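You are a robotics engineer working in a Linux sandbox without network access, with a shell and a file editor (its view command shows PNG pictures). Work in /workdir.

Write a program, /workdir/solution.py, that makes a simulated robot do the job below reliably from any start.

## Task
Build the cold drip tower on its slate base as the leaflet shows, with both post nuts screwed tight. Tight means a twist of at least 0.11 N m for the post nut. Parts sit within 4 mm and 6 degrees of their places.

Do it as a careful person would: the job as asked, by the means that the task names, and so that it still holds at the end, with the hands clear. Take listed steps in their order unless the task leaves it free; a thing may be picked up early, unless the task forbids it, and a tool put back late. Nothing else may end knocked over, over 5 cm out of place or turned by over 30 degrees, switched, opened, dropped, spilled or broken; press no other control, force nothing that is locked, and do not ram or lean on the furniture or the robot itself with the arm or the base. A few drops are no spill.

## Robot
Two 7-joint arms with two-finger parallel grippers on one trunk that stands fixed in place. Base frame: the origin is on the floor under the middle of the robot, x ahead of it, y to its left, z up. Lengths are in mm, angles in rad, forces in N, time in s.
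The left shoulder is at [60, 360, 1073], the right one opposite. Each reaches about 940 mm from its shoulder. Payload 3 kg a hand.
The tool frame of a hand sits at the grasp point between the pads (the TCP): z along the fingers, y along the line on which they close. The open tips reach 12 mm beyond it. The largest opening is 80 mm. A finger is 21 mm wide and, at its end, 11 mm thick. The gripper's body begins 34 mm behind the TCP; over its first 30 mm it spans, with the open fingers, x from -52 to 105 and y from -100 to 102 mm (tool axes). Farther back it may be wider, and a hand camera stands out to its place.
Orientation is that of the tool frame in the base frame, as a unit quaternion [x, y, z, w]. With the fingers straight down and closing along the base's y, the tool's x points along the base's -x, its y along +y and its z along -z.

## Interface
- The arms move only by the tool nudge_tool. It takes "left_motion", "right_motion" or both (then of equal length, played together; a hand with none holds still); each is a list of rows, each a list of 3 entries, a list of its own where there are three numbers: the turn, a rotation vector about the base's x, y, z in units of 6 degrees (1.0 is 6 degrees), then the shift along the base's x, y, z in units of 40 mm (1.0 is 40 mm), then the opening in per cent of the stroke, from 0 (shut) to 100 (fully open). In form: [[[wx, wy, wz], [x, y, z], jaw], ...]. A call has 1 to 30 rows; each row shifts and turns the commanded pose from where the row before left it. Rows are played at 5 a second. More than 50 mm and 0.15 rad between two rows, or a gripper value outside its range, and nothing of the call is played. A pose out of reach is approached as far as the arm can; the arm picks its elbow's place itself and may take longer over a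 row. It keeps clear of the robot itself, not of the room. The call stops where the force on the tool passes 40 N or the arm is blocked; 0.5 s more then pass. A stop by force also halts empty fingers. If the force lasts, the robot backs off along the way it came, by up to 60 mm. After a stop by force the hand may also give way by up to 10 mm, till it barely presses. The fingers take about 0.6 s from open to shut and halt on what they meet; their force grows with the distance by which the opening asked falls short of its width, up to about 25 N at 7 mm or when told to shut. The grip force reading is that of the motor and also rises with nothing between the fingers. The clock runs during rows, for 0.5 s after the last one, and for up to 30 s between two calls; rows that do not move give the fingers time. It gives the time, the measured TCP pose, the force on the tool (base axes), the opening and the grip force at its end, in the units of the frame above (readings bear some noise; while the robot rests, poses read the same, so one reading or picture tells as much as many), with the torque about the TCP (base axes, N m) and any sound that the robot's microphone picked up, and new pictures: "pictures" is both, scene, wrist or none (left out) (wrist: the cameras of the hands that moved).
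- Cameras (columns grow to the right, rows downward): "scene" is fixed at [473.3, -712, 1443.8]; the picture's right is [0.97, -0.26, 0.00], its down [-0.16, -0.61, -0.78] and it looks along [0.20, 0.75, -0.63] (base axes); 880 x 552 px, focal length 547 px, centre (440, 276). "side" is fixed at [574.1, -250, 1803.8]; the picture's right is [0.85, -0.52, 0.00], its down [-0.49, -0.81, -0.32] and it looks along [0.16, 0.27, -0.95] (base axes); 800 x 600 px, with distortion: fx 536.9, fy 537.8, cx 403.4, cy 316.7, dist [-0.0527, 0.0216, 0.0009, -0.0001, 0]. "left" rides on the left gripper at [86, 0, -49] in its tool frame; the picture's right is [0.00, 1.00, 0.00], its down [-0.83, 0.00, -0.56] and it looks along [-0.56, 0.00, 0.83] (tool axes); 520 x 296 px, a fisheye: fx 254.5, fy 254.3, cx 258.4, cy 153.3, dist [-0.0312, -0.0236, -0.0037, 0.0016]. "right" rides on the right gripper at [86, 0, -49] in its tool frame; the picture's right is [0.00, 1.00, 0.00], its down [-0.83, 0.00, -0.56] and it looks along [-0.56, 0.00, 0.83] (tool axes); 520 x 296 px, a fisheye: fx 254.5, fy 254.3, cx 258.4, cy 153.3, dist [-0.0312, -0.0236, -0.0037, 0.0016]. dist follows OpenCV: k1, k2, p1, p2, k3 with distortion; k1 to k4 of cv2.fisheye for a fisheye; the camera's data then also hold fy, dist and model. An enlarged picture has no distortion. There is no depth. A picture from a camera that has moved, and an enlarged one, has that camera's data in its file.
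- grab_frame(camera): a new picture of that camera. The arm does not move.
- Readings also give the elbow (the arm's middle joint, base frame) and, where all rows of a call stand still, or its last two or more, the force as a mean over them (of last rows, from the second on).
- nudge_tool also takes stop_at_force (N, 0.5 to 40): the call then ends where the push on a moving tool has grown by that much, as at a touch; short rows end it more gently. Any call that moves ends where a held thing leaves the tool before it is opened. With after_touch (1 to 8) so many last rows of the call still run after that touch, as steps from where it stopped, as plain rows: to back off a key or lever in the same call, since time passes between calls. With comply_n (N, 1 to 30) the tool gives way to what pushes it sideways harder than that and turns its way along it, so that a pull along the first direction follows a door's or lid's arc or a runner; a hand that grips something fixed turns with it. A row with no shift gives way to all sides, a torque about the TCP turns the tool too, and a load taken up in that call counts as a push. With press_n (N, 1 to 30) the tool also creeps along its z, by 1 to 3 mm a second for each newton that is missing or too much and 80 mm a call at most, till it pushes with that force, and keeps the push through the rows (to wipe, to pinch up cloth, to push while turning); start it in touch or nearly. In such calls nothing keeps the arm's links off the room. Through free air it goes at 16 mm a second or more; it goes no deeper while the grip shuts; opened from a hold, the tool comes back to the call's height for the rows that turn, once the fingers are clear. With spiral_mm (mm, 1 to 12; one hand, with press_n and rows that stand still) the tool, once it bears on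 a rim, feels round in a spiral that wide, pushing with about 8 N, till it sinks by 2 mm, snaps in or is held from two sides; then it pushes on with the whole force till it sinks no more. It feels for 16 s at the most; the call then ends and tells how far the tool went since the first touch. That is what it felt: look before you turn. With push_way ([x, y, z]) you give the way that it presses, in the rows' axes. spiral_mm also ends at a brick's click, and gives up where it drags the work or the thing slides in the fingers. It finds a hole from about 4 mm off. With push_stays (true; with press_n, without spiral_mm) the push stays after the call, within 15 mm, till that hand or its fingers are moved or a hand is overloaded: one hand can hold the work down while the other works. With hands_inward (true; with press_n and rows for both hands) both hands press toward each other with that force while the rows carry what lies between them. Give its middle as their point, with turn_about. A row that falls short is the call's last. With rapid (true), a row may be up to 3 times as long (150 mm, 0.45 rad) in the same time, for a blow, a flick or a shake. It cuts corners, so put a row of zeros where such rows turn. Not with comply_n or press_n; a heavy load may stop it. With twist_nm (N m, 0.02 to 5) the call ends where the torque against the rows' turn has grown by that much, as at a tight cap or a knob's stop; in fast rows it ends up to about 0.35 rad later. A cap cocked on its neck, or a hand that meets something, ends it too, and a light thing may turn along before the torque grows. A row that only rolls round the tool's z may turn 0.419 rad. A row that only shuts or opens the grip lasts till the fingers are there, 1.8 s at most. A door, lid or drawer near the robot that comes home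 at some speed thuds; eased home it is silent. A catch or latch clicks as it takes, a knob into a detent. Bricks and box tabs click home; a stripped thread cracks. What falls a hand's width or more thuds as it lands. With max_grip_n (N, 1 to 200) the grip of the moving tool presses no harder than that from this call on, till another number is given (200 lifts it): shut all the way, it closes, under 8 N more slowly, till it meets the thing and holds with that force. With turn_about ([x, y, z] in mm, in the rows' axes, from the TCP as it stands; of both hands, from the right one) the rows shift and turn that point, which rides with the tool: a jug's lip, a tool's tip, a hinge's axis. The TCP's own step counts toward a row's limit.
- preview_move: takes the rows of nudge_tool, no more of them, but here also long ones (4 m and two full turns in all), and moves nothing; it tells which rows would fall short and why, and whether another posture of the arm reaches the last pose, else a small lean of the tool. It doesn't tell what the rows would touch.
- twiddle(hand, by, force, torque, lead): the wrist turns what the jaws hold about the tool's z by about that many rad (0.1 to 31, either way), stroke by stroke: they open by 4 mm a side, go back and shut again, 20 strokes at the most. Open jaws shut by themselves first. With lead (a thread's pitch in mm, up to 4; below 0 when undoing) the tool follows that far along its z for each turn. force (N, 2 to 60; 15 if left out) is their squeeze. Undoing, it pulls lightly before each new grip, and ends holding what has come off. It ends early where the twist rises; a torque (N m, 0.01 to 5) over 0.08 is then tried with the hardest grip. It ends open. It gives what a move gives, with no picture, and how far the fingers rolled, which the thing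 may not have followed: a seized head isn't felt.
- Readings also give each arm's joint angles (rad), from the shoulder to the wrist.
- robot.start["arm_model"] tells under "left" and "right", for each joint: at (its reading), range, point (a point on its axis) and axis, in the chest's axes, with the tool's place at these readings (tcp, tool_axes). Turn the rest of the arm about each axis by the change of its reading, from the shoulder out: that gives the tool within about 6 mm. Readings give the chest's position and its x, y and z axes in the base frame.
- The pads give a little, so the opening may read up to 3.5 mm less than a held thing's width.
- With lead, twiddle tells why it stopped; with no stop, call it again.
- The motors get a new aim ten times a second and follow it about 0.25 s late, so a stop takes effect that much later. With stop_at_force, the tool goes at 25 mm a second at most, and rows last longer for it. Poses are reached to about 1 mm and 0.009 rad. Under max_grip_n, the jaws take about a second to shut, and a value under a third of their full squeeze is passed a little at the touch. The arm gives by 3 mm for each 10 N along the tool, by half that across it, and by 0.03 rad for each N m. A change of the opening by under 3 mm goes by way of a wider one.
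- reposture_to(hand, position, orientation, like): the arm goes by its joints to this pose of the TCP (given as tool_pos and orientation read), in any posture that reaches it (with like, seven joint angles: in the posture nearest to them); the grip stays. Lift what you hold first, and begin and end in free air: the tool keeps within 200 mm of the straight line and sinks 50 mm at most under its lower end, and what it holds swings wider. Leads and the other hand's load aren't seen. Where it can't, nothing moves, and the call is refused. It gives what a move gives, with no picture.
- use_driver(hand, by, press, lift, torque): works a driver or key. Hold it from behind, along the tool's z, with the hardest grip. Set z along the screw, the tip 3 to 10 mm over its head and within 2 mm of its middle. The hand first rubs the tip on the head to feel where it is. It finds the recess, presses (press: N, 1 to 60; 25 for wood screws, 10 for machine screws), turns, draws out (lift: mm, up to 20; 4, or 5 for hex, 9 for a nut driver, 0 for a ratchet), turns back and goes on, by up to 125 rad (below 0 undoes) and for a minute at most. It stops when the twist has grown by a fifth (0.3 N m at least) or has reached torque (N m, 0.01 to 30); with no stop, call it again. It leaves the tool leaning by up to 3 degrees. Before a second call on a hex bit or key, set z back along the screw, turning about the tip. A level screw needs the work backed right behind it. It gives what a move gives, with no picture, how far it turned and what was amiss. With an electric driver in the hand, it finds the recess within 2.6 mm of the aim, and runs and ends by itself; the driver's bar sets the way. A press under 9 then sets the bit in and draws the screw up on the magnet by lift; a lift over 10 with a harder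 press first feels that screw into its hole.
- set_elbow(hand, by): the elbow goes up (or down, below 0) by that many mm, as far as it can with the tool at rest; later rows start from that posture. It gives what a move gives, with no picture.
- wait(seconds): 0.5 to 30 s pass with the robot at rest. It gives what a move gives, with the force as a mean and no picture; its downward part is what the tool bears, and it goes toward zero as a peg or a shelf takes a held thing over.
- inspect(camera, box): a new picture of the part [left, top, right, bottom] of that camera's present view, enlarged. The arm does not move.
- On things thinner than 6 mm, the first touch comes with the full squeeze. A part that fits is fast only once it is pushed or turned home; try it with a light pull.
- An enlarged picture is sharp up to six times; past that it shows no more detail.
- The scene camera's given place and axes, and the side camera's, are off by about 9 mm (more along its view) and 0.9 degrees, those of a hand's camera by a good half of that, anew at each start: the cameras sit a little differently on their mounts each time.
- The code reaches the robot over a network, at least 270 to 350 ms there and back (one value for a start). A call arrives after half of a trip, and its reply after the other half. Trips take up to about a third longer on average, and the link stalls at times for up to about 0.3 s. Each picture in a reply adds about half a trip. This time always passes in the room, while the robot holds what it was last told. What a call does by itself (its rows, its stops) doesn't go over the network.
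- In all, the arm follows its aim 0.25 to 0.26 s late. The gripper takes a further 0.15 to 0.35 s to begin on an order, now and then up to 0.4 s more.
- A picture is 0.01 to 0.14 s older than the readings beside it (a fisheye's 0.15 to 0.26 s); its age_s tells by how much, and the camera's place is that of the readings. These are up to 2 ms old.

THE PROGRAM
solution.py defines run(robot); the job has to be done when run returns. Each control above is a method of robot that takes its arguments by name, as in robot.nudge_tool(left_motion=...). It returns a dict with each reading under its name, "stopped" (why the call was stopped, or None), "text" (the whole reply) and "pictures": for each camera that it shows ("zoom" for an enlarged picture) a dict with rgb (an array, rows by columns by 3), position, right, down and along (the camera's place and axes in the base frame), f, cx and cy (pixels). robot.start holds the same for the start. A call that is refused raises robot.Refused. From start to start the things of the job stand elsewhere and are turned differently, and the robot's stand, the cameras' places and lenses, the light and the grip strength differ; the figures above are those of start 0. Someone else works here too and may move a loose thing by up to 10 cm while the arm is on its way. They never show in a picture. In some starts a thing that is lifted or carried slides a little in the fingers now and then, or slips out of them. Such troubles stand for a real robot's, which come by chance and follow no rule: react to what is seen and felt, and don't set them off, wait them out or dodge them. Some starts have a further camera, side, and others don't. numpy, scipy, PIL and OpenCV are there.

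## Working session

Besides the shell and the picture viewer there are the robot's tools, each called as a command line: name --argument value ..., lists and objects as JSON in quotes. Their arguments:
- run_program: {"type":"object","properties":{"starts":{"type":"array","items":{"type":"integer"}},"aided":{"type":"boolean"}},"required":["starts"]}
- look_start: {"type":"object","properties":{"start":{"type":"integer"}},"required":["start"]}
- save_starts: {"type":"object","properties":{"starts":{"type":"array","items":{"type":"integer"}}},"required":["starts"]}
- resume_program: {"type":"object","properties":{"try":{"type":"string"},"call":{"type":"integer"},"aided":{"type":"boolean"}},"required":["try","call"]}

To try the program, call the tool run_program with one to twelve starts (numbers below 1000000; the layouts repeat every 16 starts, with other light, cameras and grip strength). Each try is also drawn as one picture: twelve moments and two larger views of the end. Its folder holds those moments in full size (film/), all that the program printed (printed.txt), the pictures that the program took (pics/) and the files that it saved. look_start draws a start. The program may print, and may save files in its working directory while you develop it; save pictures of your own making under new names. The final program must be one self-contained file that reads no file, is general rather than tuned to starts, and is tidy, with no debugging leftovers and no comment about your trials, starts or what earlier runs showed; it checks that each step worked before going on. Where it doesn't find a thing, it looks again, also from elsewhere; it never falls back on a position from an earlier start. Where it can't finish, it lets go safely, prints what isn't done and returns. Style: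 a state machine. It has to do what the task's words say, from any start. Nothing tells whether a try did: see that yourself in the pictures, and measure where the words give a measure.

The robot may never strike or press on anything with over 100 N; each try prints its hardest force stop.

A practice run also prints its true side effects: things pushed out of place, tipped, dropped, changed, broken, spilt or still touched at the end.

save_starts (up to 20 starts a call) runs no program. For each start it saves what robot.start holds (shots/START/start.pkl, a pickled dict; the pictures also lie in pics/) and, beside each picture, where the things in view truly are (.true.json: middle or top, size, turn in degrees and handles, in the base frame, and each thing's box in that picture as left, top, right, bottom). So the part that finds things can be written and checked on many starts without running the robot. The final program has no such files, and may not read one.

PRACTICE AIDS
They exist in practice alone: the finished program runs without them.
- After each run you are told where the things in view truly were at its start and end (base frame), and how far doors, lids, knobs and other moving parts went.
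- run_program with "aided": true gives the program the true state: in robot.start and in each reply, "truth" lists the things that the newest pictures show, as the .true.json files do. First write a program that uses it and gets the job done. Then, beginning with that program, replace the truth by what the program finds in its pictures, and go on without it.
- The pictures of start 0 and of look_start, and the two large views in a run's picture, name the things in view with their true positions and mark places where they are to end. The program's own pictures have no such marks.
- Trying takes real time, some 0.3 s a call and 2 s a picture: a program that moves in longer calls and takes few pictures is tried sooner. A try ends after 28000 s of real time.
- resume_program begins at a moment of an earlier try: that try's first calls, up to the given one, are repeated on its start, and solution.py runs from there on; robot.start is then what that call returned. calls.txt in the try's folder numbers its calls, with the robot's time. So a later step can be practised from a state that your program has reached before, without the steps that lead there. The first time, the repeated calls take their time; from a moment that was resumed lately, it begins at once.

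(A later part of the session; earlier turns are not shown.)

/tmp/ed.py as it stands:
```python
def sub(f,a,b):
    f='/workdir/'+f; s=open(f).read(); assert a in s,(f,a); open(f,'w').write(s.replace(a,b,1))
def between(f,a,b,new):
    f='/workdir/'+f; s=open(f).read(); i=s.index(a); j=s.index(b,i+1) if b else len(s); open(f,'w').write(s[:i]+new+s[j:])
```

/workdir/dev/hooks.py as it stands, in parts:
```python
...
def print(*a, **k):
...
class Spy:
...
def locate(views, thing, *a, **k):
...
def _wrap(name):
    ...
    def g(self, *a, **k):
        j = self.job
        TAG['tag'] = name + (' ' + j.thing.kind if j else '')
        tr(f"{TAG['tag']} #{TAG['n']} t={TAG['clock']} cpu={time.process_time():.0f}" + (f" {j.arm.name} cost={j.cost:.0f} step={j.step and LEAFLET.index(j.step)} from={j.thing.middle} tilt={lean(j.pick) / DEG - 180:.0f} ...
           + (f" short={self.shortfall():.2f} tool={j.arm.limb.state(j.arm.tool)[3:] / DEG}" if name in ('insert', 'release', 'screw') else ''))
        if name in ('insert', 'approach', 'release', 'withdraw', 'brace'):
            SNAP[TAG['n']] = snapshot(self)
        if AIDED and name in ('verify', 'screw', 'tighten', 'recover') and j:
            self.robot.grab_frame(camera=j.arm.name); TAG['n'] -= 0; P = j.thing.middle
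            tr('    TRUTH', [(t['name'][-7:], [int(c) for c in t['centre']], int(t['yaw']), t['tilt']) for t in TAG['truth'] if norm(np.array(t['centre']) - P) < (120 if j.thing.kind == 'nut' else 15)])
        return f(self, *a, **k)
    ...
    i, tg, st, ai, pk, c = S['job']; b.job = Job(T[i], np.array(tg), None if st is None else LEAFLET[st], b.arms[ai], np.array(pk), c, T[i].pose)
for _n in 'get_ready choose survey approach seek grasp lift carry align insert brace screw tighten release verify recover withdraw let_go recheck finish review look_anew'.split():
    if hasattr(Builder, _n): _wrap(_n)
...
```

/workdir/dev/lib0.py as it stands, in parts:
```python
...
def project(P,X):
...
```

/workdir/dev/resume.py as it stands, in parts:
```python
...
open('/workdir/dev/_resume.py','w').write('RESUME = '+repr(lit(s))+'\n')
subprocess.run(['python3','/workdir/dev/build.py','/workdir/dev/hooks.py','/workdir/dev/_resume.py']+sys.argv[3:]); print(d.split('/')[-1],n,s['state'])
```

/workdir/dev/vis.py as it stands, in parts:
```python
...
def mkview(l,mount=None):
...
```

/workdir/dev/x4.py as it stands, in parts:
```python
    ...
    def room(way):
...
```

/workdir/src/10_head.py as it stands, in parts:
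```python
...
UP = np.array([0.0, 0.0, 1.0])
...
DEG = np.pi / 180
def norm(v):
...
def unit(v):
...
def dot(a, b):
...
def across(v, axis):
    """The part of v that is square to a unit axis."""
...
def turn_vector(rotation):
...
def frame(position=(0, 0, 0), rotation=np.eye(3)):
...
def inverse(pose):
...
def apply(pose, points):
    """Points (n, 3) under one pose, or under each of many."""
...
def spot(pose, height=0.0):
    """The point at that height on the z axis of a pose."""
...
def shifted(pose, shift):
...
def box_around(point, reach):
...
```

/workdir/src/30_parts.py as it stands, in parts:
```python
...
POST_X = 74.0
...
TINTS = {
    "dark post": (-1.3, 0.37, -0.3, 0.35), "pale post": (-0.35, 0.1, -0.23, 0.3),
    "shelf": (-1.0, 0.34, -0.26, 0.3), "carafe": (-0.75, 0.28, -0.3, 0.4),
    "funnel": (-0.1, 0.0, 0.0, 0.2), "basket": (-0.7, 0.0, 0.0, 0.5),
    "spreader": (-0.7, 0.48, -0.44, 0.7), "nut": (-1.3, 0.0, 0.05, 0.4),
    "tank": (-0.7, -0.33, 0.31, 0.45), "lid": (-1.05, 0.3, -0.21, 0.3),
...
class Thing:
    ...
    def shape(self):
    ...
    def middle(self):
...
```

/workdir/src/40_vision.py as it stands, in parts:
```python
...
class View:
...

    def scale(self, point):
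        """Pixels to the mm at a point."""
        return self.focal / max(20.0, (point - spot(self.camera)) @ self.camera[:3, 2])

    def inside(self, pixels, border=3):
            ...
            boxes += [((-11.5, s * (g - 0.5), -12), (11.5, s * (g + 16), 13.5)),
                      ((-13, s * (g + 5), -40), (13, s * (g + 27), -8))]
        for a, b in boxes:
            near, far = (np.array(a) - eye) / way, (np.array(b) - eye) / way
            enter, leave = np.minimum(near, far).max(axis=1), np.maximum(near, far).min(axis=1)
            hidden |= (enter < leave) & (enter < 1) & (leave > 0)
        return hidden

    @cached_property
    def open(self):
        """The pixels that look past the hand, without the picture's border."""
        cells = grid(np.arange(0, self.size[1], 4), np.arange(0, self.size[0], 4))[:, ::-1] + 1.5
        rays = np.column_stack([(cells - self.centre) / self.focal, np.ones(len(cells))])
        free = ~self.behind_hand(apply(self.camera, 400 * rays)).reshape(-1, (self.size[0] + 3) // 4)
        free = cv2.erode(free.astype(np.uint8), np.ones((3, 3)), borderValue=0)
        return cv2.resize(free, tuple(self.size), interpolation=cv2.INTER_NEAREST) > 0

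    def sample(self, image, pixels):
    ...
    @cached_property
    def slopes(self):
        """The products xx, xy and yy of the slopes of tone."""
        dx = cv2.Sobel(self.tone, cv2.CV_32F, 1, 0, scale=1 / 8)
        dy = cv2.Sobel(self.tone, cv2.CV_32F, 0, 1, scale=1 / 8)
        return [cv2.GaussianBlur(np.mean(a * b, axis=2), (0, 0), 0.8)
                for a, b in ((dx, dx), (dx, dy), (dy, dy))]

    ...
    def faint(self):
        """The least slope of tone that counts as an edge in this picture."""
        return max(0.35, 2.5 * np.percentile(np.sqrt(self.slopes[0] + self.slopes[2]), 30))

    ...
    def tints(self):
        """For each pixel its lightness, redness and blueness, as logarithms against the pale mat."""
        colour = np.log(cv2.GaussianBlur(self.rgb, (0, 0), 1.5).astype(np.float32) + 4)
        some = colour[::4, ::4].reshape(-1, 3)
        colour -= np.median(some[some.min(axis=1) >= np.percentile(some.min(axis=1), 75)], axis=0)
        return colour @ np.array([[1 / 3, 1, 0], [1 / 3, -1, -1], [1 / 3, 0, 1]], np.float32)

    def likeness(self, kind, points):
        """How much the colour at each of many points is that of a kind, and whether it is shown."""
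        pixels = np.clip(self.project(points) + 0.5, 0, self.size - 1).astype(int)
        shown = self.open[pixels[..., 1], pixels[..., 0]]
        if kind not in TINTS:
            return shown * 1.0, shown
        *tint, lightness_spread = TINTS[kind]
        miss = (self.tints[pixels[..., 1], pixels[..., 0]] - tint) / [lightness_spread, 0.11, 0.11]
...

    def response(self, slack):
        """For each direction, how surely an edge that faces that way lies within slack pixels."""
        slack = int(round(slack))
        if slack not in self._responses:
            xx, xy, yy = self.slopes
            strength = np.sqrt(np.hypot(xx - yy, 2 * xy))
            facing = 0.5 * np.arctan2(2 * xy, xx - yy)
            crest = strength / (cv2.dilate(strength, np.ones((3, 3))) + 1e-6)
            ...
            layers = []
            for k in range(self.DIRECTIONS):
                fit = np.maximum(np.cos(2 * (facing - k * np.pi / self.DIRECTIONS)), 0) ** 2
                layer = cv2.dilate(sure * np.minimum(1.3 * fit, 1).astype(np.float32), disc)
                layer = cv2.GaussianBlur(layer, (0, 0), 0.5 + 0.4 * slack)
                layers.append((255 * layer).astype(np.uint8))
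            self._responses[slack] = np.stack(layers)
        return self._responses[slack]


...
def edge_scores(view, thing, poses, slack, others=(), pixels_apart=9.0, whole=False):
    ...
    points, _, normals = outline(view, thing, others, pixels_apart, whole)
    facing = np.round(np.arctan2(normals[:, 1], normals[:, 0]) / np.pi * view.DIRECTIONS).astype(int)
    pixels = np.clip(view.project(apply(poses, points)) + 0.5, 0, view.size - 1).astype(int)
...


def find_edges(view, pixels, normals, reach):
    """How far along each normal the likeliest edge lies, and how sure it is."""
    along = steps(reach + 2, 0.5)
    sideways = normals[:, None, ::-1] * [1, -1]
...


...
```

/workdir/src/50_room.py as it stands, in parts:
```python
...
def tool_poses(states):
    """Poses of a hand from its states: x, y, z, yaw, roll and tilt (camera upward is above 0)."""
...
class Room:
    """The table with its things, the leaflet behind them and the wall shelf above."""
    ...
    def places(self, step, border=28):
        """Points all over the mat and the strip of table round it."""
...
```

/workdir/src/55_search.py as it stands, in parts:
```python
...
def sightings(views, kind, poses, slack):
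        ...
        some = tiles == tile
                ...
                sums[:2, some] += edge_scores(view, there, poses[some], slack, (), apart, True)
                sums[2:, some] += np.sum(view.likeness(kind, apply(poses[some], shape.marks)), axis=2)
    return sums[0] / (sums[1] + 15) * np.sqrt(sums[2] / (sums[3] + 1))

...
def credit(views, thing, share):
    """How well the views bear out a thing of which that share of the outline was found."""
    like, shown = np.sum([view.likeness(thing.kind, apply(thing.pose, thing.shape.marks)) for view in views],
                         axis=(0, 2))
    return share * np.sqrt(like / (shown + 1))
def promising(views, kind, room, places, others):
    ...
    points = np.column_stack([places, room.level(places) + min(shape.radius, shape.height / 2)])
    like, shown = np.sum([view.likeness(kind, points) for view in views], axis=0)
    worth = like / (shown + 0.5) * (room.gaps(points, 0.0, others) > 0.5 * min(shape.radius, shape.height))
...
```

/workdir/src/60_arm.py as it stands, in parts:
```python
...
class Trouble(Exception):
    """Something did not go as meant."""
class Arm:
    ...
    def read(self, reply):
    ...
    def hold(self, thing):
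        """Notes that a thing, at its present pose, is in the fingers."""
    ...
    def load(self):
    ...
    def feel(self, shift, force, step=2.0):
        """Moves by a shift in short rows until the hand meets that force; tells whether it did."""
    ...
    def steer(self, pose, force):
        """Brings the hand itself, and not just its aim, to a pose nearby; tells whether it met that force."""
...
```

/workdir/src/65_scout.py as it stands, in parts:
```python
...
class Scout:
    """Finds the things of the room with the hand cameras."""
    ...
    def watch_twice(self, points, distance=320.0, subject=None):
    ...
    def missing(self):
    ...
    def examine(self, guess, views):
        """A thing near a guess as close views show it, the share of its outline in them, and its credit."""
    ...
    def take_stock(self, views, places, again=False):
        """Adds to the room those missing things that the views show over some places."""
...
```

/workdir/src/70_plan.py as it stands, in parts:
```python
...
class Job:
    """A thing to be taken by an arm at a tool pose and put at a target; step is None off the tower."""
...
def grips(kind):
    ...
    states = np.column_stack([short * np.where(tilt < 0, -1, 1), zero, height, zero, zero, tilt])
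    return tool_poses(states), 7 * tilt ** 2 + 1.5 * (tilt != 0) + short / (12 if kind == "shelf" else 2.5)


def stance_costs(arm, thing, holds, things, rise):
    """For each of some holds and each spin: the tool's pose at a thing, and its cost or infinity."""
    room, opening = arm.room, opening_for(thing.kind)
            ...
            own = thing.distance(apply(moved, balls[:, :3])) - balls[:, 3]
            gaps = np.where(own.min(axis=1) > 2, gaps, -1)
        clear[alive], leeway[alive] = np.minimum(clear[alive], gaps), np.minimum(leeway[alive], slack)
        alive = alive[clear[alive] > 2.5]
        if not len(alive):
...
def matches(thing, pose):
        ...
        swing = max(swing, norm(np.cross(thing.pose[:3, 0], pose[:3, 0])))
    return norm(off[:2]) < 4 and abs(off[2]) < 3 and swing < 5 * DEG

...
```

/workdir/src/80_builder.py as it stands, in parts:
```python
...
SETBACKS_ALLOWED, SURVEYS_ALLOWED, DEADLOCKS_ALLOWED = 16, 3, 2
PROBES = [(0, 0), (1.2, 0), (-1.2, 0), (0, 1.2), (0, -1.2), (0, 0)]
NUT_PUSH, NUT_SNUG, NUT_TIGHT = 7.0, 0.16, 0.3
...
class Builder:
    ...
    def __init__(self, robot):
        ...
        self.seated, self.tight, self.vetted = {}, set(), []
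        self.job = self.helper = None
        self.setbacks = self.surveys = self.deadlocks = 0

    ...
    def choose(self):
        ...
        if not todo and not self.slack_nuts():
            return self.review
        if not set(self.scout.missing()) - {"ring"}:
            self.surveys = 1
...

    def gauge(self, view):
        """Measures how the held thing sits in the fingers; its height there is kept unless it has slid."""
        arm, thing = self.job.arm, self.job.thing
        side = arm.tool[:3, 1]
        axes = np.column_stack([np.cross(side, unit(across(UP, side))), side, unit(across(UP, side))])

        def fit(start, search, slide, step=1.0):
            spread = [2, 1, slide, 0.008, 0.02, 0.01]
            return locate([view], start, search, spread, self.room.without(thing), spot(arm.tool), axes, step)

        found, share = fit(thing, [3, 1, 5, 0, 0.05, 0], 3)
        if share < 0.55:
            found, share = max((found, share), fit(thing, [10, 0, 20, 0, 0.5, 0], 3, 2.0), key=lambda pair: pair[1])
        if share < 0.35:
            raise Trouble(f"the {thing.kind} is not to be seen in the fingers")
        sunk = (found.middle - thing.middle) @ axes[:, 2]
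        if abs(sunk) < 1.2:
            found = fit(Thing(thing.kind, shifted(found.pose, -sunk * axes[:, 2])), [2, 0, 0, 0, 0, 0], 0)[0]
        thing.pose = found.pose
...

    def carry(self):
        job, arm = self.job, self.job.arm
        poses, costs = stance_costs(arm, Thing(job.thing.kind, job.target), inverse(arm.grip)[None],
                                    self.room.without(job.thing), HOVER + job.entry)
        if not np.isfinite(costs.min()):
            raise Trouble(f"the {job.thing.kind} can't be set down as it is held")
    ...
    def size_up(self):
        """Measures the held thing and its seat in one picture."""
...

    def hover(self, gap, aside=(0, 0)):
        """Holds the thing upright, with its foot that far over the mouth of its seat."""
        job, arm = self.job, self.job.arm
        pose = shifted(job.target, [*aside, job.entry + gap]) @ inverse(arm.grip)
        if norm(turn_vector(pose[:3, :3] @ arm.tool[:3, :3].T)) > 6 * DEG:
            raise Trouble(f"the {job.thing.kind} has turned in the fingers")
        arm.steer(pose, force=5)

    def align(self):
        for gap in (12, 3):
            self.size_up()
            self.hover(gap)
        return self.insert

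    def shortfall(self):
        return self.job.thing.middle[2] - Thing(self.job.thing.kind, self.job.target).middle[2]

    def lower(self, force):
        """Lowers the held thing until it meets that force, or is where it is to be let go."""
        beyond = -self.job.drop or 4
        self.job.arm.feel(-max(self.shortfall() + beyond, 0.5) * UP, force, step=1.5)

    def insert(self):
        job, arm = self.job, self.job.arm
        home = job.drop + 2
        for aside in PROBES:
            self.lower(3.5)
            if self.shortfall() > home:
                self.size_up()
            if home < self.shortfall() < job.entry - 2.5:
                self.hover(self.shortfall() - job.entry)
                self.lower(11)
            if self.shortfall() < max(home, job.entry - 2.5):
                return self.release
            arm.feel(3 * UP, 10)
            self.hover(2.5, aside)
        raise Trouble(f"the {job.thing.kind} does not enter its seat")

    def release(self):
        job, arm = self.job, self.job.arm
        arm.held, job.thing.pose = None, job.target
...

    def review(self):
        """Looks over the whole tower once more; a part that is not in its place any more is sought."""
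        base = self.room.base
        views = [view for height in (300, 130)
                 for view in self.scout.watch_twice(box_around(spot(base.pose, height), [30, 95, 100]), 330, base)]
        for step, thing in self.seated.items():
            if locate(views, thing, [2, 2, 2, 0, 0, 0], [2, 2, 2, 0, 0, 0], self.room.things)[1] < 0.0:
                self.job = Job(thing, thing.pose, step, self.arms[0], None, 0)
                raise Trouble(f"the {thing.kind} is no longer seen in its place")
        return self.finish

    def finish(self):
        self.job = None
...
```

View /workdir/dev/m2.png

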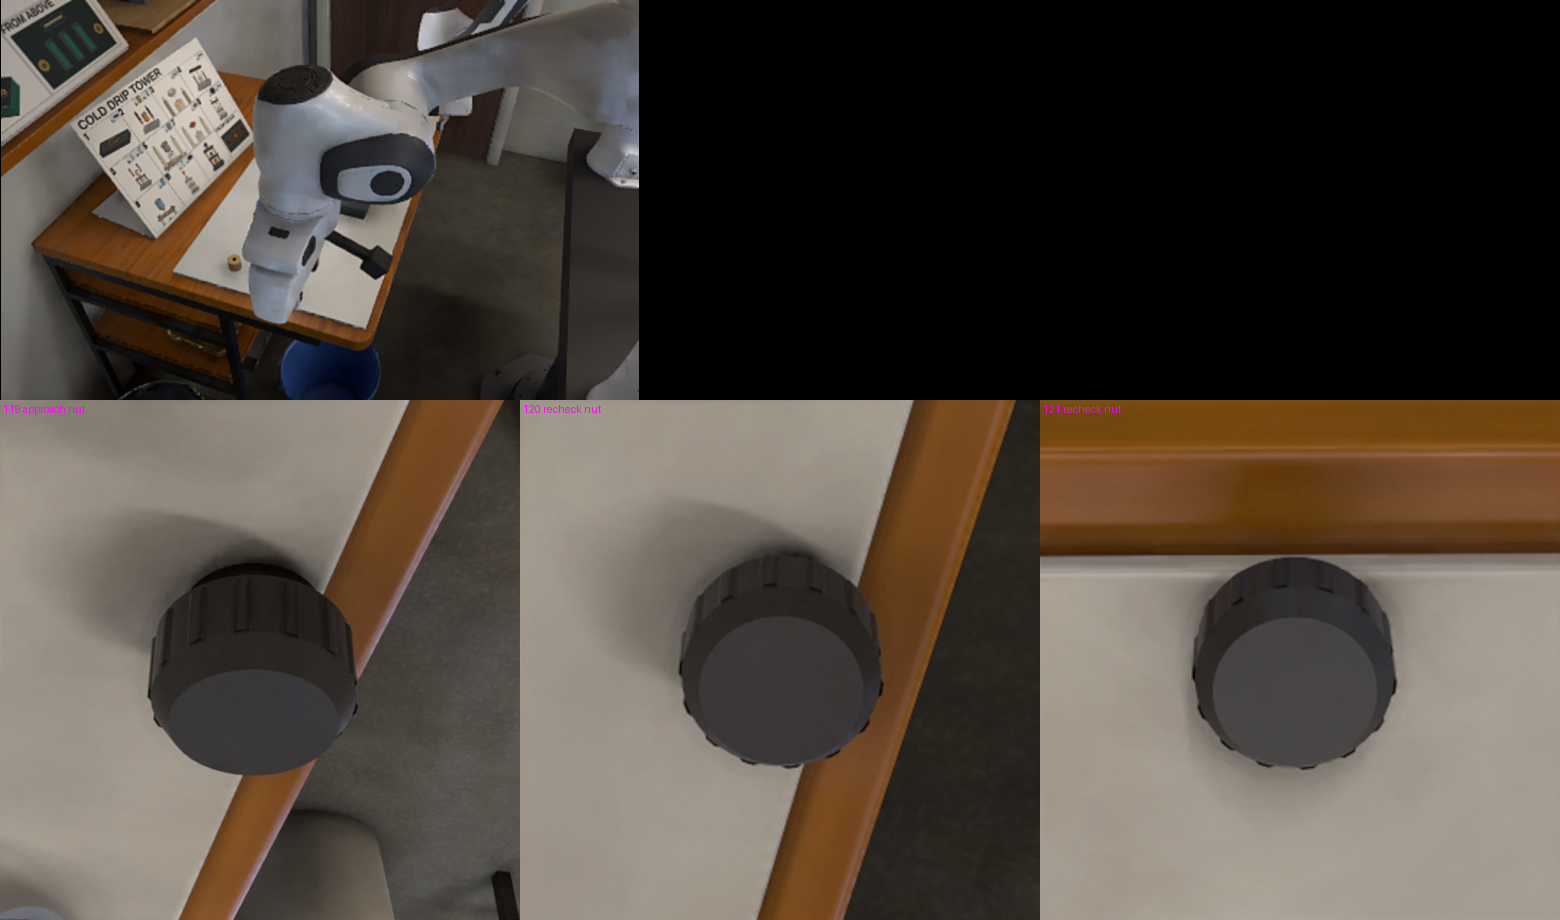

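```bash
cd /workdir; cat > dev/t_mem.py <<'E'
import resource,sys,cProfile,pstats
exec(open('/workdir/dev/vis.py').read())
rss=lambda:resource.getrusage(resource.RUSAGE_SELF).ru_maxrss//1024
print('imports',rss())
L=pickle.load(open(f'/workdir/runs/{sys.argv[1]}/log.pkl','rb')); print('log',rss(),sum(len(l['png']) for l in L)>>20)
L=[l for l in L if l['tag'].startswith('survey')][:12]
views=[mkview(l) for l in L]; room=Room(); room.base=Thing(*L[0]['things'][0]); room.things=[room.base]
print('views',rss())
sc=Scout([],room); sc.identify=lambda g:(g,sc.examine(g,[v for v in views if v.inside(v.project(g.middle[None]),10)[0]])[2])
t=time.process_time(); p=cProfile.Profile(); p.enable(); sc.take_stock(views,room.places(4)); p.disable()
print('done',rss(),time.process_time()-t,sc.missing(),[len(v._responses) for v in views])
pstats.Stats(p).sort_stats('tottime').print_stats(14)
pickle.dump([(t.kind,t.pose) for t in room.things],open('/tmp/things.pkl','wb'))
E
python3 dev/t_mem.py 025_start27 2>&1 | cut -c1-150
```

```text
imports 100
log 144 40
views 160
done 464 77.609834264 [] [5, 6, 5, 6, 5, 6, 4, 5, 5, 7, 5, 7]
         9096607 function calls (9096606 primitive calls) in 77.598 seconds

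   Ordered by: internal time
   List reduced from 280 to 14 due to restriction <14>

   ncalls  tottime  percall  cumtime  percall filename:lineno(function)
   122405   16.468    0.000   17.035    0.000 /workdir/src/10_head.py:73(apply)
    54915    8.840    0.000   19.945    0.000 /workdir/src/40_vision.py:24(project)
     4302    5.470    0.001   44.859    0.010 /workdir/src/40_vision.py:145(edge_scores)
   281315    4.359    0.000    4.359    0.000 {method 'reduce' of 'numpy.ufunc' objects}
    23191    3.447    0.000    9.558    0.000 /workdir/src/20_shapes.py:157(in_the_way)
     4302    3.445    0.001    8.726    0.002 /workdir/src/40_vision.py:87(likeness)
       13    2.940    0.226   55.625    4.279 /workdir/src/55_search.py:27(sightings)
     4302    1.470    0.000    3.655    0.001 /workdir/src/40_vision.py:97(response)
     5431    1.126    0.000   24.280    0.004 /workdir/src/40_vision.py:122(outline)
    26926    1.071    0.000    4.731    0.000 /workdir/src/20_shapes.py:144(circle)
   211673    1.052    0.000    1.052    0.000 {method 'astype' of 'numpy.ndarray' objects}
```

```bash
cd /workdir; grep -n "^approach glass" -A32 runs/025_start27/trace.txt | grep -v share | cut -c1-110; awk '$1>=160 && $1<=184' runs/025_start27/calls.txt | awk 'NR>1{printf "%s %s %.1f | ", $1,$4,$2-p} {p=$2}'; echo; grep -n "^screw" -A14 runs/025_start27/trace.txt | head -16 | cut -c1-130;  awk '$1>=345 && $1<=372' runs/025_start27/calls.txt | awk 'NR>1{printf "%s %s %.1f | ", $1,$4,$2-p} {p=$2}'
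```

```text
158:approach glass #180 t=624.5 cpu=226 left cost=13 step=5 from=[913.  109.1 783.5] tilt=-32
160-    #186 nudge_tool {'stop_at_force': 6} p=[904.2, 115.0, 815.6] F=[0.2, 0.0, 0.4] M=[0.04, 0.02, -0.03] g
161-grasp glass #186 t=653.1 cpu=226
163-    #188 nudge_tool {'stop_at_force': 6} p=[909.6, 110.3, 809.0] F=[-0.4, 0.2, 0.0] M=[-0.01, 0.03, -0.01]
164-lift glass #189 t=660.4 cpu=227
165-    #190 nudge_tool {'stop_at_force': 15} p=[909.6, 110.3, 854.4] F=[-0.5, -1.0, -0.9] M=[0.0, 0.03, -0.01
168-carry glass #191 t=663.8 cpu=227
169-    #192 nudge_tool {} p=[679.1, -70.2, 993.7] F=[-0.8, 0.0, -0.9] M=[0.0, 0.03, -0.02] gap=48.8 Q [-0.171
170-    #193 nudge_tool {} p=[661.0, -82.7, 993.4] F=[-0.1, -1.1, -0.6] M=[0.01, 0.02, -0.01] gap=48.8 Q [-0.1
171-align glass #193 t=675.9 cpu=228
175-    #195 nudge_tool {'stop_at_force': 5} p=[664.9, -84.3, 977.8] F=[0.0, 0.4, -1.7] M=[-0.01, 0.03, 0.04] 
179-    #197 nudge_tool {'stop_at_force': 5} p=[665.2, -85.1, 969.5] F=[0.4, 0.1, -0.9] M=[-0.02, -0.02, 0.04]
180-insert glass #197 t=687.0 cpu=230 short=22.76 tool=[-86.4   0.1 -32.3]
181-    #198 nudge_tool {'stop_at_force': 3.5} p=[664.3, -85.6, 947.1] F=[0.5, -0.3, -1.2] M=[0.01, 0.03, 0.02
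182-release glass #198 t=692.2 cpu=230 short=0.36 tool=[-86.4   0.1 -32.3]
183-    #199 nudge_tool {} p=[664.3, -85.6, 947.1] F=[-0.3, -0.1, -0.1] M=[-0.02, 0.01, 0.01] gap=69.6 Q [-0.1
184-    #200 nudge_tool {} p=[662.9, -53.1, 997.2] F=[0.5, -0.2, -0.5] M=[0.01, -0.01, -0.01] gap=69.6 Q [-0.2
185-verify glass #200 t=697.5 cpu=230
186-    TRUTH [('w glass', [665, -90, 921], -32, 0)]
189-choose glass #202 t=697.5 cpu=230
190-approach pale post #202 t=697.5 cpu=231 left cost=3 step=6 from=[744.3 235.  819.5] tilt=-0
161 nudge_tool 7.9 | 162 nudge_tool 1.9 | 163 inspect 1.2 | 164 nudge_tool 3.7 | 165 nudge_tool 4.0 | 166 inspect 1.1 | 167 nudge_tool 3.5 | 168 nudge_tool 2.7 | 169 nudge_tool 3.1 | 170 inspect 1.2 | 171 nudge_tool 7.2 | 172 inspect 1.1 | 173 nudge_tool 7.1 | 174 inspect 1.4 | 175 nudge_tool 4.0 | 176 nudge_tool 5.7 | 177 nudge_tool 2.4 | 178 nudge_tool 3.1 | 179 grab_frame 1.1 | 180 inspect 1.6 | 181 nudge_tool 7.4 | 182 nudge_tool 7.9 | 183 nudge_tool 2.7 | 184 inspect 1.0 | 
386:screw nut #332 t=1120.2 cpu=263 short=7.23 tool=[-45.9   0.2   0.2]
387-    TRUTH [('le post', [666, -16, 977], -89, 0), ('r shelf', [666, -89, 1029], -90, 0), ('preader', [665, -89, 970], -145, 0),
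388-    #334 nudge_tool {'stop_at_force': 20} p=[666.0, -15.8, 1053.0] F=[-0.5, 0.2, -0.6] M=[0.02, -0.02, -0.03] gap=38.2 Q [-0.0
389-    #337 nudge_tool {'press_n': 7.0, 'twist_nm': 0.16} p=[665.9, -16.5, 1050.9] F=[0.0, 0.7, 8.1] M=[0.04, 0.03, -0.01] gap=25
390-    #338 nudge_tool {'stop_at_force': 20} p=[665.7, -15.3, 1053.1] F=[0.4, 0.3, 0.1] M=[0.02, 0.02, 0.01] gap=38.2 Q [-0.169, 
391-    #341 nudge_tool {'press_n': 7.0, 'twist_nm': 0.16} p=[665.5, -15.6, 1052.2] F=[-0.1, 0.6, 6.0] M=[0.03, 0.02, 0.04] gap=25
392-    #342 nudge_tool {'stop_at_force': 20} p=[666.9, -15.6, 1052.4] F=[-0.9, 0.1, 1.6] M=[-0.01, 0.01, 0.0] gap=37.4 Q [-0.124,
393-    #345 nudge_tool {'press_n': 7.0, 'twist_nm': 0.16} p=[666.1, -15.3, 1051.7] F=[-2.2, 0.6, 7.1] M=[0.02, 0.01, 0.03] gap=25
394-    #346 nudge_tool {'stop_at_force': 20} p=[667.1, -15.5, 1052.0] F=[0.3, -0.4, 0.6] M=[0.07, -0.02, -0.02] gap=38.0 Q [-0.08
395-    #349 nudge_tool {'press_n': 7.0, 'twist_nm': 0.16} p=[666.2, -15.7, 1051.5] F=[-1.8, 1.4, 7.5] M=[0.0, 0.07, 0.0] gap=25.0
396-    #350 nudge_tool {'stop_at_force': 20} p=[666.4, -14.9, 1052.1] F=[-0.2, 1.7, -0.7] M=[0.0, 0.01, 0.01] gap=38.1 Q [-0.044,
397-    #353 nudge_tool {'press_n': 7.0, 'twist_nm': 0.16} p=[666.4, -15.9, 1051.4] F=[-0.6, 1.9, 7.2] M=[0.04, -0.06, 0.04] gap=2
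398-    #354 nudge_tool {'stop_at_force': 20} p=[666.6, -14.9, 1053.0] F=[0.5, -1.2, 0.7] M=[0.01, -0.01, 0.01] gap=38.2 Q [-0.005
399-    #357 nudge_tool {'press_n': 7.0, 'twist_nm': 0.16} p=[666.5, -15.9, 1051.8] F=[-1.1, -0.4, 5.4] M=[0.0, 0.05, 0.02] gap=25
400-    #358 nudge_tool {'stop_at_force': 20} p=[666.0, -15.6, 1051.7] F=[-0.1, 0.1, -0.4] M=[-0.03, 0.03, -0.02] gap=38.6 Q [0.01
--
346 nudge_tool 2.3 | 347 nudge_tool 4.2 | 348 nudge_tool 2.1 | 349 nudge_tool 6.1 | 350 nudge_tool 2.2 | 351 nudge_tool 4.1 | 352 nudge_tool 2.2 | 353 nudge_tool 5.1 | 354 nudge_tool 2.5 | 355 nudge_tool 4.2 | 356 nudge_tool 2.2 | 357 nudge_tool 5.0 | 358 nudge_tool 2.2 | 359 nudge_tool 4.2 | 360 nudge_tool 2.2 | 361 nudge_tool 5.0 | 362 nudge_tool 2.5 | 363 nudge_tool 4.3 | 364 nudge_tool 2.2 | 365 nudge_tool 5.7 | 366 grab_frame 2.0 | 367 nudge_tool 2.9 | 368 nudge_tool 3.0 | 369 nudge_tool 2.2 | 370 nudge_tool 5.6 | 371 nudge_tool 2.5 | 372 nudge_tool 2.2 | 
```

```bash
cd /workdir; grep -B4 -A9 "lost what it held" runs/025_start34/trace.txt | grep -v "^--" | cut -c1-210; grep -c "lost what" runs/0{11,15,22,23}*/trace.txt; grep -h -B2 "lost what" runs/022*/trace.txt | cut -c1-200; grep -h "^approach \(pale\|lid\)" runs/025_start34/trace.txt | cut -c1-150
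```

```text
    v83 pale post share=0.96 credit=0.83 d=[0.5 0.1 0.4] at=[ 744.9 -365.1  783.8] lean=[ 0.4 -0.6]
    v83 pale post share=0.92 credit=0.79 d=[ 0.   0.1 -0. ] at=[ 744.9 -365.   783.4] lean=[ 0.6 -0.4]
carry pale post #250 t=858.0 cpu=281
    #251 nudge_tool {} p=[738.5, -347.2, 1028.5] F=[-0.8, 0.5, 1.3] M=[-0.1, -0.01, -0.01] gap=0.2 stopped in row 13 (right hand): the held thing left the tool; the commanded pose is now the measured one
PRINT carry: the right hand has lost what it held
recover pale post #251 t=866.0 cpu=282
    TRUTH []
withdraw pale post #252 t=866.0 cpu=282
    #254 nudge_tool {'stop_at_force': 15} p=[738.5, -349.0, 1068.6] F=[-0.1, -0.2, -0.3] M=[-0.03, 0.01, 0.02] gap=41.9 
recheck pale post #254 t=872.9 cpu=282
    v84 pale post share=0.95 credit=0.91 d=[ 0.2 -0.3  0.1] at=[ 745.5 -365.4  748. ] lean=[ 0.  -0.1]
    examine pale post [ 745.4 -365.1  818.9] v85 -> [ 745.6 -365.5  819. ] 0 0.95 0.91
choose pale post #258 t=883.2 cpu=283
approach pale post #258 t=883.2 cpu=284 right cost=3 step=7 from=[ 745.6 -365.5  819. ] tilt=-0
    v138 lid share=0.92 credit=0.78 d=[-0.5 -0.1  0.5] at=[ 701.6 -293.   783.2] lean=[ 0.1 -0.1]
    v138 lid share=0.81 credit=0.68 d=[ 0.6  0.4 -0. ] at=[ 702.2 -292.5  782.7] lean=[-0.3 -0.4]
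carry lid #542 t=1818.3 cpu=336
    #543 nudge_tool {} p=[701.2, -292.8, 1149.3] F=[-0.3, -0.1, 0.7] M=[-0.03, -0.01, -0.02] gap=0.0 heard: thud | stopped in row 15 (right hand): the held thing left the tool; the commanded pose is now the mea
PRINT carry: the right hand has lost what it held
recover lid #543 t=1826.4 cpu=336
    TRUTH []
withdraw lid #544 t=1826.4 cpu=336
    #546 nudge_tool {'stop_at_force': 15} p=[701.2, -292.8, 1189.2] F=[0.4, -0.4, -0.2] M=[0.03, -0.04, 0.01] gap=77.8 
recheck lid #546 t=1833.5 cpu=336
    v139 lid share=0.95 credit=0.86 d=[-1.3 -1.5  0.5] at=[ 700.6 -293.6  748.2] lean=[0.  0.1]
    examine lid [ 701.9 -292.1  756.7] v140 -> [ 700.6 -293.6  757.2] 0 0.95 0.86
choose lid #550 t=1845.7 cpu=338
approach lid #550 t=1845.7 cpu=338 right cost=7 step=14 from=[ 700.6 -293.6  757.2] tilt=-0
runs/011_start3/trace.txt:0
runs/011_start5/trace.txt:0
runs/015_start3/trace.txt:0
runs/015_start4/trace.txt:0
runs/015_start5/trace.txt:0
runs/015_start9/trace.txt:0
runs/022_start16/trace.txt:0
runs/022_start17/trace.txt:0
runs/022_start18/trace.txt:0
runs/022_start19/trace.txt:0
runs/022_start20/trace.txt:0
runs/022_start21/trace.txt:0
runs/022_start22/trace.txt:0
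runs/022_start23/trace.txt:0
runs/023_start16/trace.txt:0
approach pale post #221 t=766.0 cpu=275 left cost=3 step=6 from=[745.5 284.8 819. ] tilt=0
approach pale post #240 t=823.8 cpu=280 right cost=3 step=7 from=[ 745.5 -365.3  819. ] tilt=0
approach pale post #258 t=883.2 cpu=284 right cost=3 step=7 from=[ 745.6 -365.5  819. ] tilt=-0
approach lid #533 t=1788.8 cpu=334 right cost=7 step=14 from=[ 701.4 -292.1  757. ] tilt=-0
approach lid #550 t=1845.7 cpu=338 right cost=7 step=14 from=[ 700.6 -293.6  757.2] tilt=-0
```

```bash
cd /workdir; cp -r src /tmp/src_025; cat > /tmp/e1.py <<'E'
exec(open('/tmp/ed.py').read())
V='src/40_vision.py'
sub(V,'''    def scale(self, point):''','''    def cells(self, poses, points):
        """The rows and columns that show some points of a thing, for each of many poses of it."""
        lens = np.array([[self.focal, 0, self.centre[0] + 0.5], [0, self.focal, self.centre[1] + 0.5], [0, 0, 1]])
        maps = (lens @ (inverse(self.camera) @ poses)[:, :3]).swapaxes(0, 1).reshape(-1, 4)
        lifted = np.vstack([points.T, np.ones(len(points))])
        u, v, depth = (maps.astype(np.float32) @ lifted.astype(np.float32)).reshape(3, len(poses), -1)
        depth = np.maximum(depth, 1)
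        return tuple(np.clip(w / depth, 0, size - 1).astype(int) for w, size in zip((v, u), self.size[::-1].tolist()))

    def scale(self, point):''')
sub(V,'''    @cached_property
    def slopes(self):''','''    def slopes(self):''')
sub(V,'''        return max(0.35, 2.5 * np.percentile(np.sqrt(self.slopes[0] + self.slopes[2]), 30))''','''        xx, _, yy = self.slopes()
        return max(0.35, 2.5 * np.percentile(np.sqrt(xx + yy), 30))''')
sub(V,'''        return colour @ np.array([[1 / 3, 1, 0], [1 / 3, -1, -1], [1 / 3, 0, 1]], np.float32)''','''        return (colour @ np.array([[1 / 3, 1, 0], [1 / 3, -1, -1], [1 / 3, 0, 1]]))[::2, ::2].astype(np.float32)''')
between(V,'    def likeness','    def response','''    def likeness(self, kind, poses, points):
        """How much the colour at some points of a thing is that of its kind, and whether they are shown."""
        rows, columns = self.cells(poses, points)
        shown = self.open[rows, columns]
        if kind not in TINTS:
            return shown * 1.0, shown
        *tint, lightness_spread = TINTS[kind]
        miss = (self.tints[rows // 2, columns // 2] - tint) / [lightness_spread, 0.11, 0.11]
        return shown / (1 + (dot(miss, miss) / 4) ** 2), shown

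''')
sub(V,'''    def response(self, slack):
        """For each direction, how surely an edge that faces that way lies within slack pixels."""
        slack = int(round(slack))
''','''    def response(self, slack, facing, rows, columns):
        """How surely an edge that faces a given way lies within slack pixels of each of many pixels."""
        slack = int(round(slack))
        thin = 1 + min(slack // 2, 2)
''')
sub(V,'xx, xy, yy = self.slopes\n','xx, xy, yy = self.slopes()\n')
sub(V,"facing = 0.5 * np.arctan2(2 * xy, xx - yy)","angle = 0.5 * np.arctan2(2 * xy, xx - yy)")
sub(V,"np.cos(2 * (facing - k","np.cos(2 * (angle - k")
sub(V,"                layers.append((255 * layer).astype(np.uint8))","                layer = cv2.resize(layer, tuple(-(-self.size // thin)), interpolation=cv2.INTER_AREA)\n                layers.append((255 * layer).astype(np.uint8))")
sub(V,"        return self._responses[slack]\n","        direction = np.round(facing / np.pi * self.DIRECTIONS).astype(int) % self.DIRECTIONS\n        return self._responses[slack][direction, rows // thin, columns // thin] / 255\n")
between(V,"    facing = np.round(np.arctan2(normals","\n\ndef find_edges",'''    rows, columns = view.cells(poses, points)
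    shown = view.open[rows, columns] | (not whole)
    values = view.response(slack * view.scale(thing.middle), np.arctan2(normals[:, 1], normals[:, 0]), rows, columns)
    return (values * shown).sum(axis=1), shown.sum(axis=1)
''')
S='src/55_search.py'
sub(S,"view.likeness(kind, apply(poses[some], shape.marks))","view.likeness(kind, poses[some], shape.marks)")
sub(S,'''    like, shown = np.sum([view.likeness(thing.kind, apply(thing.pose, thing.shape.marks)) for view in views],
                         axis=(0, 2))''','''    like, shown = np.sum([view.likeness(thing.kind, thing.pose[None], thing.shape.marks) for view in views],
                         axis=(0, 2, 3))''')
sub(S,"np.sum([view.likeness(kind, points) for view in views], axis=0)","np.sum([view.likeness(kind, frame()[None], points) for view in views], axis=(0, 2))")
E
python3 /tmp/e1.py; cp /tmp/things.pkl /tmp/things_old.pkl; python3 dev/t_mem.py 025_start27 2>&1 | cut -c1-150 | head -22; python3 - <<'E'
import pickle,numpy as np
A=pickle.load(open('/tmp/things_old.pkl','rb'));B=pickle.load(open('/tmp/things.pkl','rb'))
print(len(A),len(B),[round(min(np.linalg.norm(p[:3,3]-q[:3,3]) for k2,q in B if k2==k),1) for k,p in A])
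E
```

```text
imports 100
log 144 40
views 160
done 278 86.98844646399999 [] [5, 6, 5, 6, 5, 6, 4, 5, 5, 7, 5, 7]
         9465001 function calls (9465000 primitive calls) in 63.461 seconds

   Ordered by: internal time
   List reduced from 283 to 14 due to restriction <14>

   ncalls  tottime  percall  cumtime  percall filename:lineno(function)
   288786    6.048    0.000    6.048    0.000 {method 'reduce' of 'numpy.ufunc' objects}
     4310    5.302    0.001   10.459    0.002 /workdir/src/40_vision.py:106(response)
    24071    3.501    0.000    9.796    0.000 /workdir/src/20_shapes.py:157(in_the_way)
     4310    3.420    0.001    7.481    0.002 /workdir/src/40_vision.py:96(likeness)
       13    3.159    0.243   41.272    3.175 /workdir/src/55_search.py:27(sightings)
     8620    2.935    0.000    6.515    0.001 /workdir/src/40_vision.py:28(cells)
     4310    2.691    0.001   32.830    0.008 /workdir/src/40_vision.py:157(edge_scores)
   107889    1.872    0.000    2.346    0.000 /workdir/src/10_head.py:73(apply)
   242086    1.308    0.000    1.308    0.000 {method 'astype' of 'numpy.ndarray' objects}
     5471    1.192    0.000   25.675    0.005 /workdir/src/40_vision.py:134(outline)
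26 26 [np.float64(0.0), np.float64(0.0), np.float64(0.0), np.float64(0.0), np.float64(0.0), np.float64(0.0), np.float64(0.0), np.float64(0.0), np.float64(0.0), np.float64(0.0), np.float64(0.0), np.float64(0.0), np.float64(0.0), np.float64(0.0), np.float64(0.0), np.float64(0.0), np.float64(0.0), np.float64(0.0), np.float64(0.0), np.float64(0.0), np.float64(0.0), np.float64(0.0), np.float64(0.0), np.float64(0.0), np.float64(0.0), np.float64(0.0)]
```

```bash
cd /workdir; cat > /tmp/e2.py <<'E'
exec(open('/tmp/ed.py').read())
V='src/40_vision.py'
sub(V,".swapaxes(0, 1).reshape(-1, 4)",".swapaxes(0, 1).astype(np.float32, order=\"C\")")
sub(V,'''        lifted = np.vstack([points.T, np.ones(len(points))])
        u, v, depth = (maps.astype(np.float32) @ lifted.astype(np.float32)).reshape(3, len(poses), -1)
''','''        u, v, depth = maps @ np.vstack([points.T, np.ones(len(points))]).astype(np.float32)
''')
P='src/70_plan.py'
sub(P,'''def stance_costs(arm, thing, holds, things, rise):
    """For each of some holds and each spin: the tool's pose at a thing, and its cost or infinity."""''','''def stance_costs(arm, thing, holds, things, rise, margin=2.5):
    """For each of some holds and each spin: the tool's pose at a thing, and its cost or infinity."""''')
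sub(P,"own.min(axis=1) > 2, gaps","own.min(axis=1) > 2 * margin - 3, gaps")
sub(P,"alive = alive[clear[alive] > 2.5]","alive = alive[np.minimum(clear[alive], leeway[alive] + 0.5) > margin]")
sub(P,'''    return tool_poses(states), 7 * tilt ** 2 + 1.5 * (tilt != 0) + short / (12 if kind == "shelf" else 2.5)
''','''    against = 7 * tilt ** 2 + 1.5 * (tilt != 0)
    if kind == "shelf":
        seen_edge_on = tilt < -15 * DEG
        return tool_poses(states), against + short / 12 + 3 * seen_edge_on
    return tool_poses(states), against + short / 2.5
''')
sub(P,'''    return norm(off[:2]) < 4 and abs(off[2]) < 3 and swing < 5 * DEG''','''    doubt = thing.shape.height / 80
    return norm(off[:2]) < 4 + doubt and abs(off[2]) < 2.8 + doubt and swing < 5 * DEG''')
B='src/80_builder.py'
sub(B,"PROBES = [(0, 0), (1.2, 0), (-1.2, 0), (0, 1.2), (0, -1.2), (0, 0)]","PROBES = [(1.3, 0), (-1.3, 0), (0, 1.2), (0, -1.2), (2.6, 0), (-2.6, 0), (0, 0)]")
between(B,"    def gauge(self, view):","    def carry(self):",'''    def gauge(self, view):
        """Measures how the held thing sits in the fingers; it may have slid or swung in them."""
        arm, thing = self.job.arm, self.job.thing
        side = arm.tool[:3, 1]
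        axes = np.column_stack([np.cross(side, unit(across(UP, side))), side, unit(across(UP, side))])
        share = 0.0
        for search, step in (([3, 1, 5, 0, 0.05, 0], 1.0), ([10, 0, 20, 0, 0.5, 0], 2.0)):
            if share < 0.7:
                fit = locate([view], thing, search, [2, 1, 3, 0.008, 0.02, 0.01], self.room.things,
                             spot(arm.tool), axes, step)
                if not share or fit[1] > share + 0.05:
                    found, share = fit
        if share < 0.35:
            raise Trouble(f"the {thing.kind} is not to be seen in the fingers")
        thing.pose = found.pose
        arm.hold(thing)

''')
sub(B,"HOVER + job.entry)\n        if not np.isfinite","HOVER + job.entry, margin=0.5)\n        if not np.isfinite")
between(B,"    def hover(self","    def release(self):",'''    def hover(self, gap, aside=(0, 0)):
        """Holds the thing upright, its foot that far over the mouth of its seat; aside is along the pads and across."""
        job, arm = self.job, self.job.arm
        side = unit(across(arm.tool[:3, 1], UP))
        pose = shifted(job.target, [*aside, job.entry + gap] @ np.array([np.cross(side, UP), side, UP]))
        pose = pose @ inverse(arm.grip)
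        if norm(turn_vector(pose[:3, :3] @ arm.tool[:3, :3].T)) > 8 * DEG:
            raise Trouble(f"the {job.thing.kind} has turned in the fingers")
        arm.steer(pose, force=5)

    def align(self):
        for gap in (12, 3):
            self.size_up()
            self.hover(gap)
        return self.enter

    def shortfall(self):
        """How far the held thing is above its place; of a shelf, the higher hole counts."""
        thing = self.job.thing
        slant = POST_X * abs(thing.pose[2, 0]) if thing.kind == "shelf" else 0
        return thing.middle[2] - Thing(thing.kind, self.job.target).middle[2] + slant

    def lower(self, force, to=None):
        """Lowers the held thing to a shortfall, or else all the way; tells whether it met that force."""
        to = to or self.job.drop or -4
        return self.job.arm.feel(-max(self.shortfall() - to, 0.5) * UP, force, step=1.5)

    def enter(self):
        """Lowers the thing a little way into its seat; where it lands on the rim, it is tried to each side."""
        job = self.job
        inside = max(job.drop + 2, job.entry - 2.5)
        for aside in PROBES:
            self.lower(3.5, job.entry - 7 if job.entry > 10 else None)
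            if self.shortfall() > inside - 2 or job.thing.kind == "shelf":
                self.size_up()
            if self.shortfall() < inside:
                return self.insert
            job.arm.feel((5 if job.thing.kind == "shelf" else 3) * UP, 10)
            self.hover(2.5, aside)
        raise Trouble(f"the {job.thing.kind} does not enter its seat")

    def insert(self):
        """Lowers the thing home; if it binds on the way, it is set straight and pushed a little harder."""
        job = self.job
        home = job.drop + 2
        if self.shortfall() > home:
            self.lower(3.5)
        if self.shortfall() > home:
            self.size_up()
        if self.shortfall() > home:
            self.hover(self.shortfall() - job.entry)
            self.lower(11)
        return self.release

''')
between(B,"    def review(self):","    def finish(self):",'''    def review(self):
        """Looks over the whole tower once more; a part that is not seen in its place is looked for."""
        self.reviewed, base, self.job = True, self.room.base, None
        views = [view for height in (300, 130)
                 for view in self.scout.watch_twice(box_around(spot(base.pose, height), [30, 95, 100]), 330, base)]
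        for step, thing in self.seated.items():
            if views and locate(views, thing, [2, 2, 2, 0, 0, 0], [2, 2, 2, 0, 0, 0], self.room.things)[1] < 0.35:
                self.job = Job(thing, thing.pose, step, self.arms[0], self.arms[0].aim, 0)
                return self.recheck
        return self.finish

''')
sub(B,"            return self.review\n","            return self.finish if self.reviewed else self.review\n")
sub(B,"        self.job = self.helper = None\n","        self.job, self.helper, self.reviewed = None, None, False\n")
sub('dev/hooks.py',"lift carry align insert brace","lift carry align enter insert brace")
sub('dev/hooks.py',"if name in ('insert', 'release', 'screw') else","if name in ('enter', 'insert', 'release', 'screw') else")
sub('dev/hooks.py',"if name in ('insert', 'approach',","if name in ('enter', 'approach',")
E
python3 /tmp/e2.py; python3 dev/t_mem.py 025_start27 2>&1 | cut -c1-150 | sed -n 4,5p; cat dev/t_plan2.py
```

```text
done 279 49.96922413 [] [5, 6, 5, 6, 5, 6, 4, 5, 5, 7, 5, 7]
         9439141 function calls (9439140 primitive calls) in 49.305 seconds
exec(open('/workdir/dev/t_plan.py').read().split("if __name__")[0])
for s in map(int,sys.argv[1:]):
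    room,arms,loose=world(s); out=[]; t0=time.time(); seated={}; vetted=[]
    for t in loose:
        if t.kind=='shelf': room.things.append(Thing('shelf rest',shifted(t.pose,-10*UP)))
    for a in arms: a.aim=a.tool=a.rest
    while len(seated)<16 and len(out)<26:
        j=next_job(arms,room,seated,vetted)
        if not j: out.append('STUCK'); break
        t=j.thing; g=inverse(t.pose)@j.pick; a=j.arm
        tl=np.degrees(np.arccos(min(1,-g[2,2])))*np.sign(g[2,0]); sh=norm(g[:2,3])
        for b in arms:
            if b is not a and b.aim is not b.rest:
                if b.route(b.rest) is None: out.append('NOREST')
                b.aim=b.rest
        a.gap=a.opening=opening_for(t.kind); r=a.route(drawn_back(j.pick)); 
        a.tool=j.pick; a.hold(t); a.aim=shifted(j.pick,HOLDS[t.kind][2]*UP); a.gap=HOLDS[t.kind][1]; a.opening=0
        P,C=stance_costs(a,Thing(t.kind,j.target),inverse(a.grip)[None],room.without(t),HOVER+j.entry); p=P[0,C.argmin()]
        r2=a.route(shifted(p,(HOVER+j.entry)*UP)); a.held=None; a.aim=drawn_back(p); a.gap=a.opening=opening_for(t.kind)
        out.append(('' if j.step else '*')+f"{t.kind[:3]}{j.arm.name[0].upper()}{j.cost:.0f}"+(f"t{tl:.0f}" if abs(tl)>1 else '')+(f"s{sh:.0f}" if sh>1 else '')+('' if r is not None else '!R1')+('' if r2 is not None else '!R2'))
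        t.pose=j.target
        if j.step: seated[j.step]=t
    print(s,' '.join(out),'%.0fs'%(time.time()-t0),flush=True)
```

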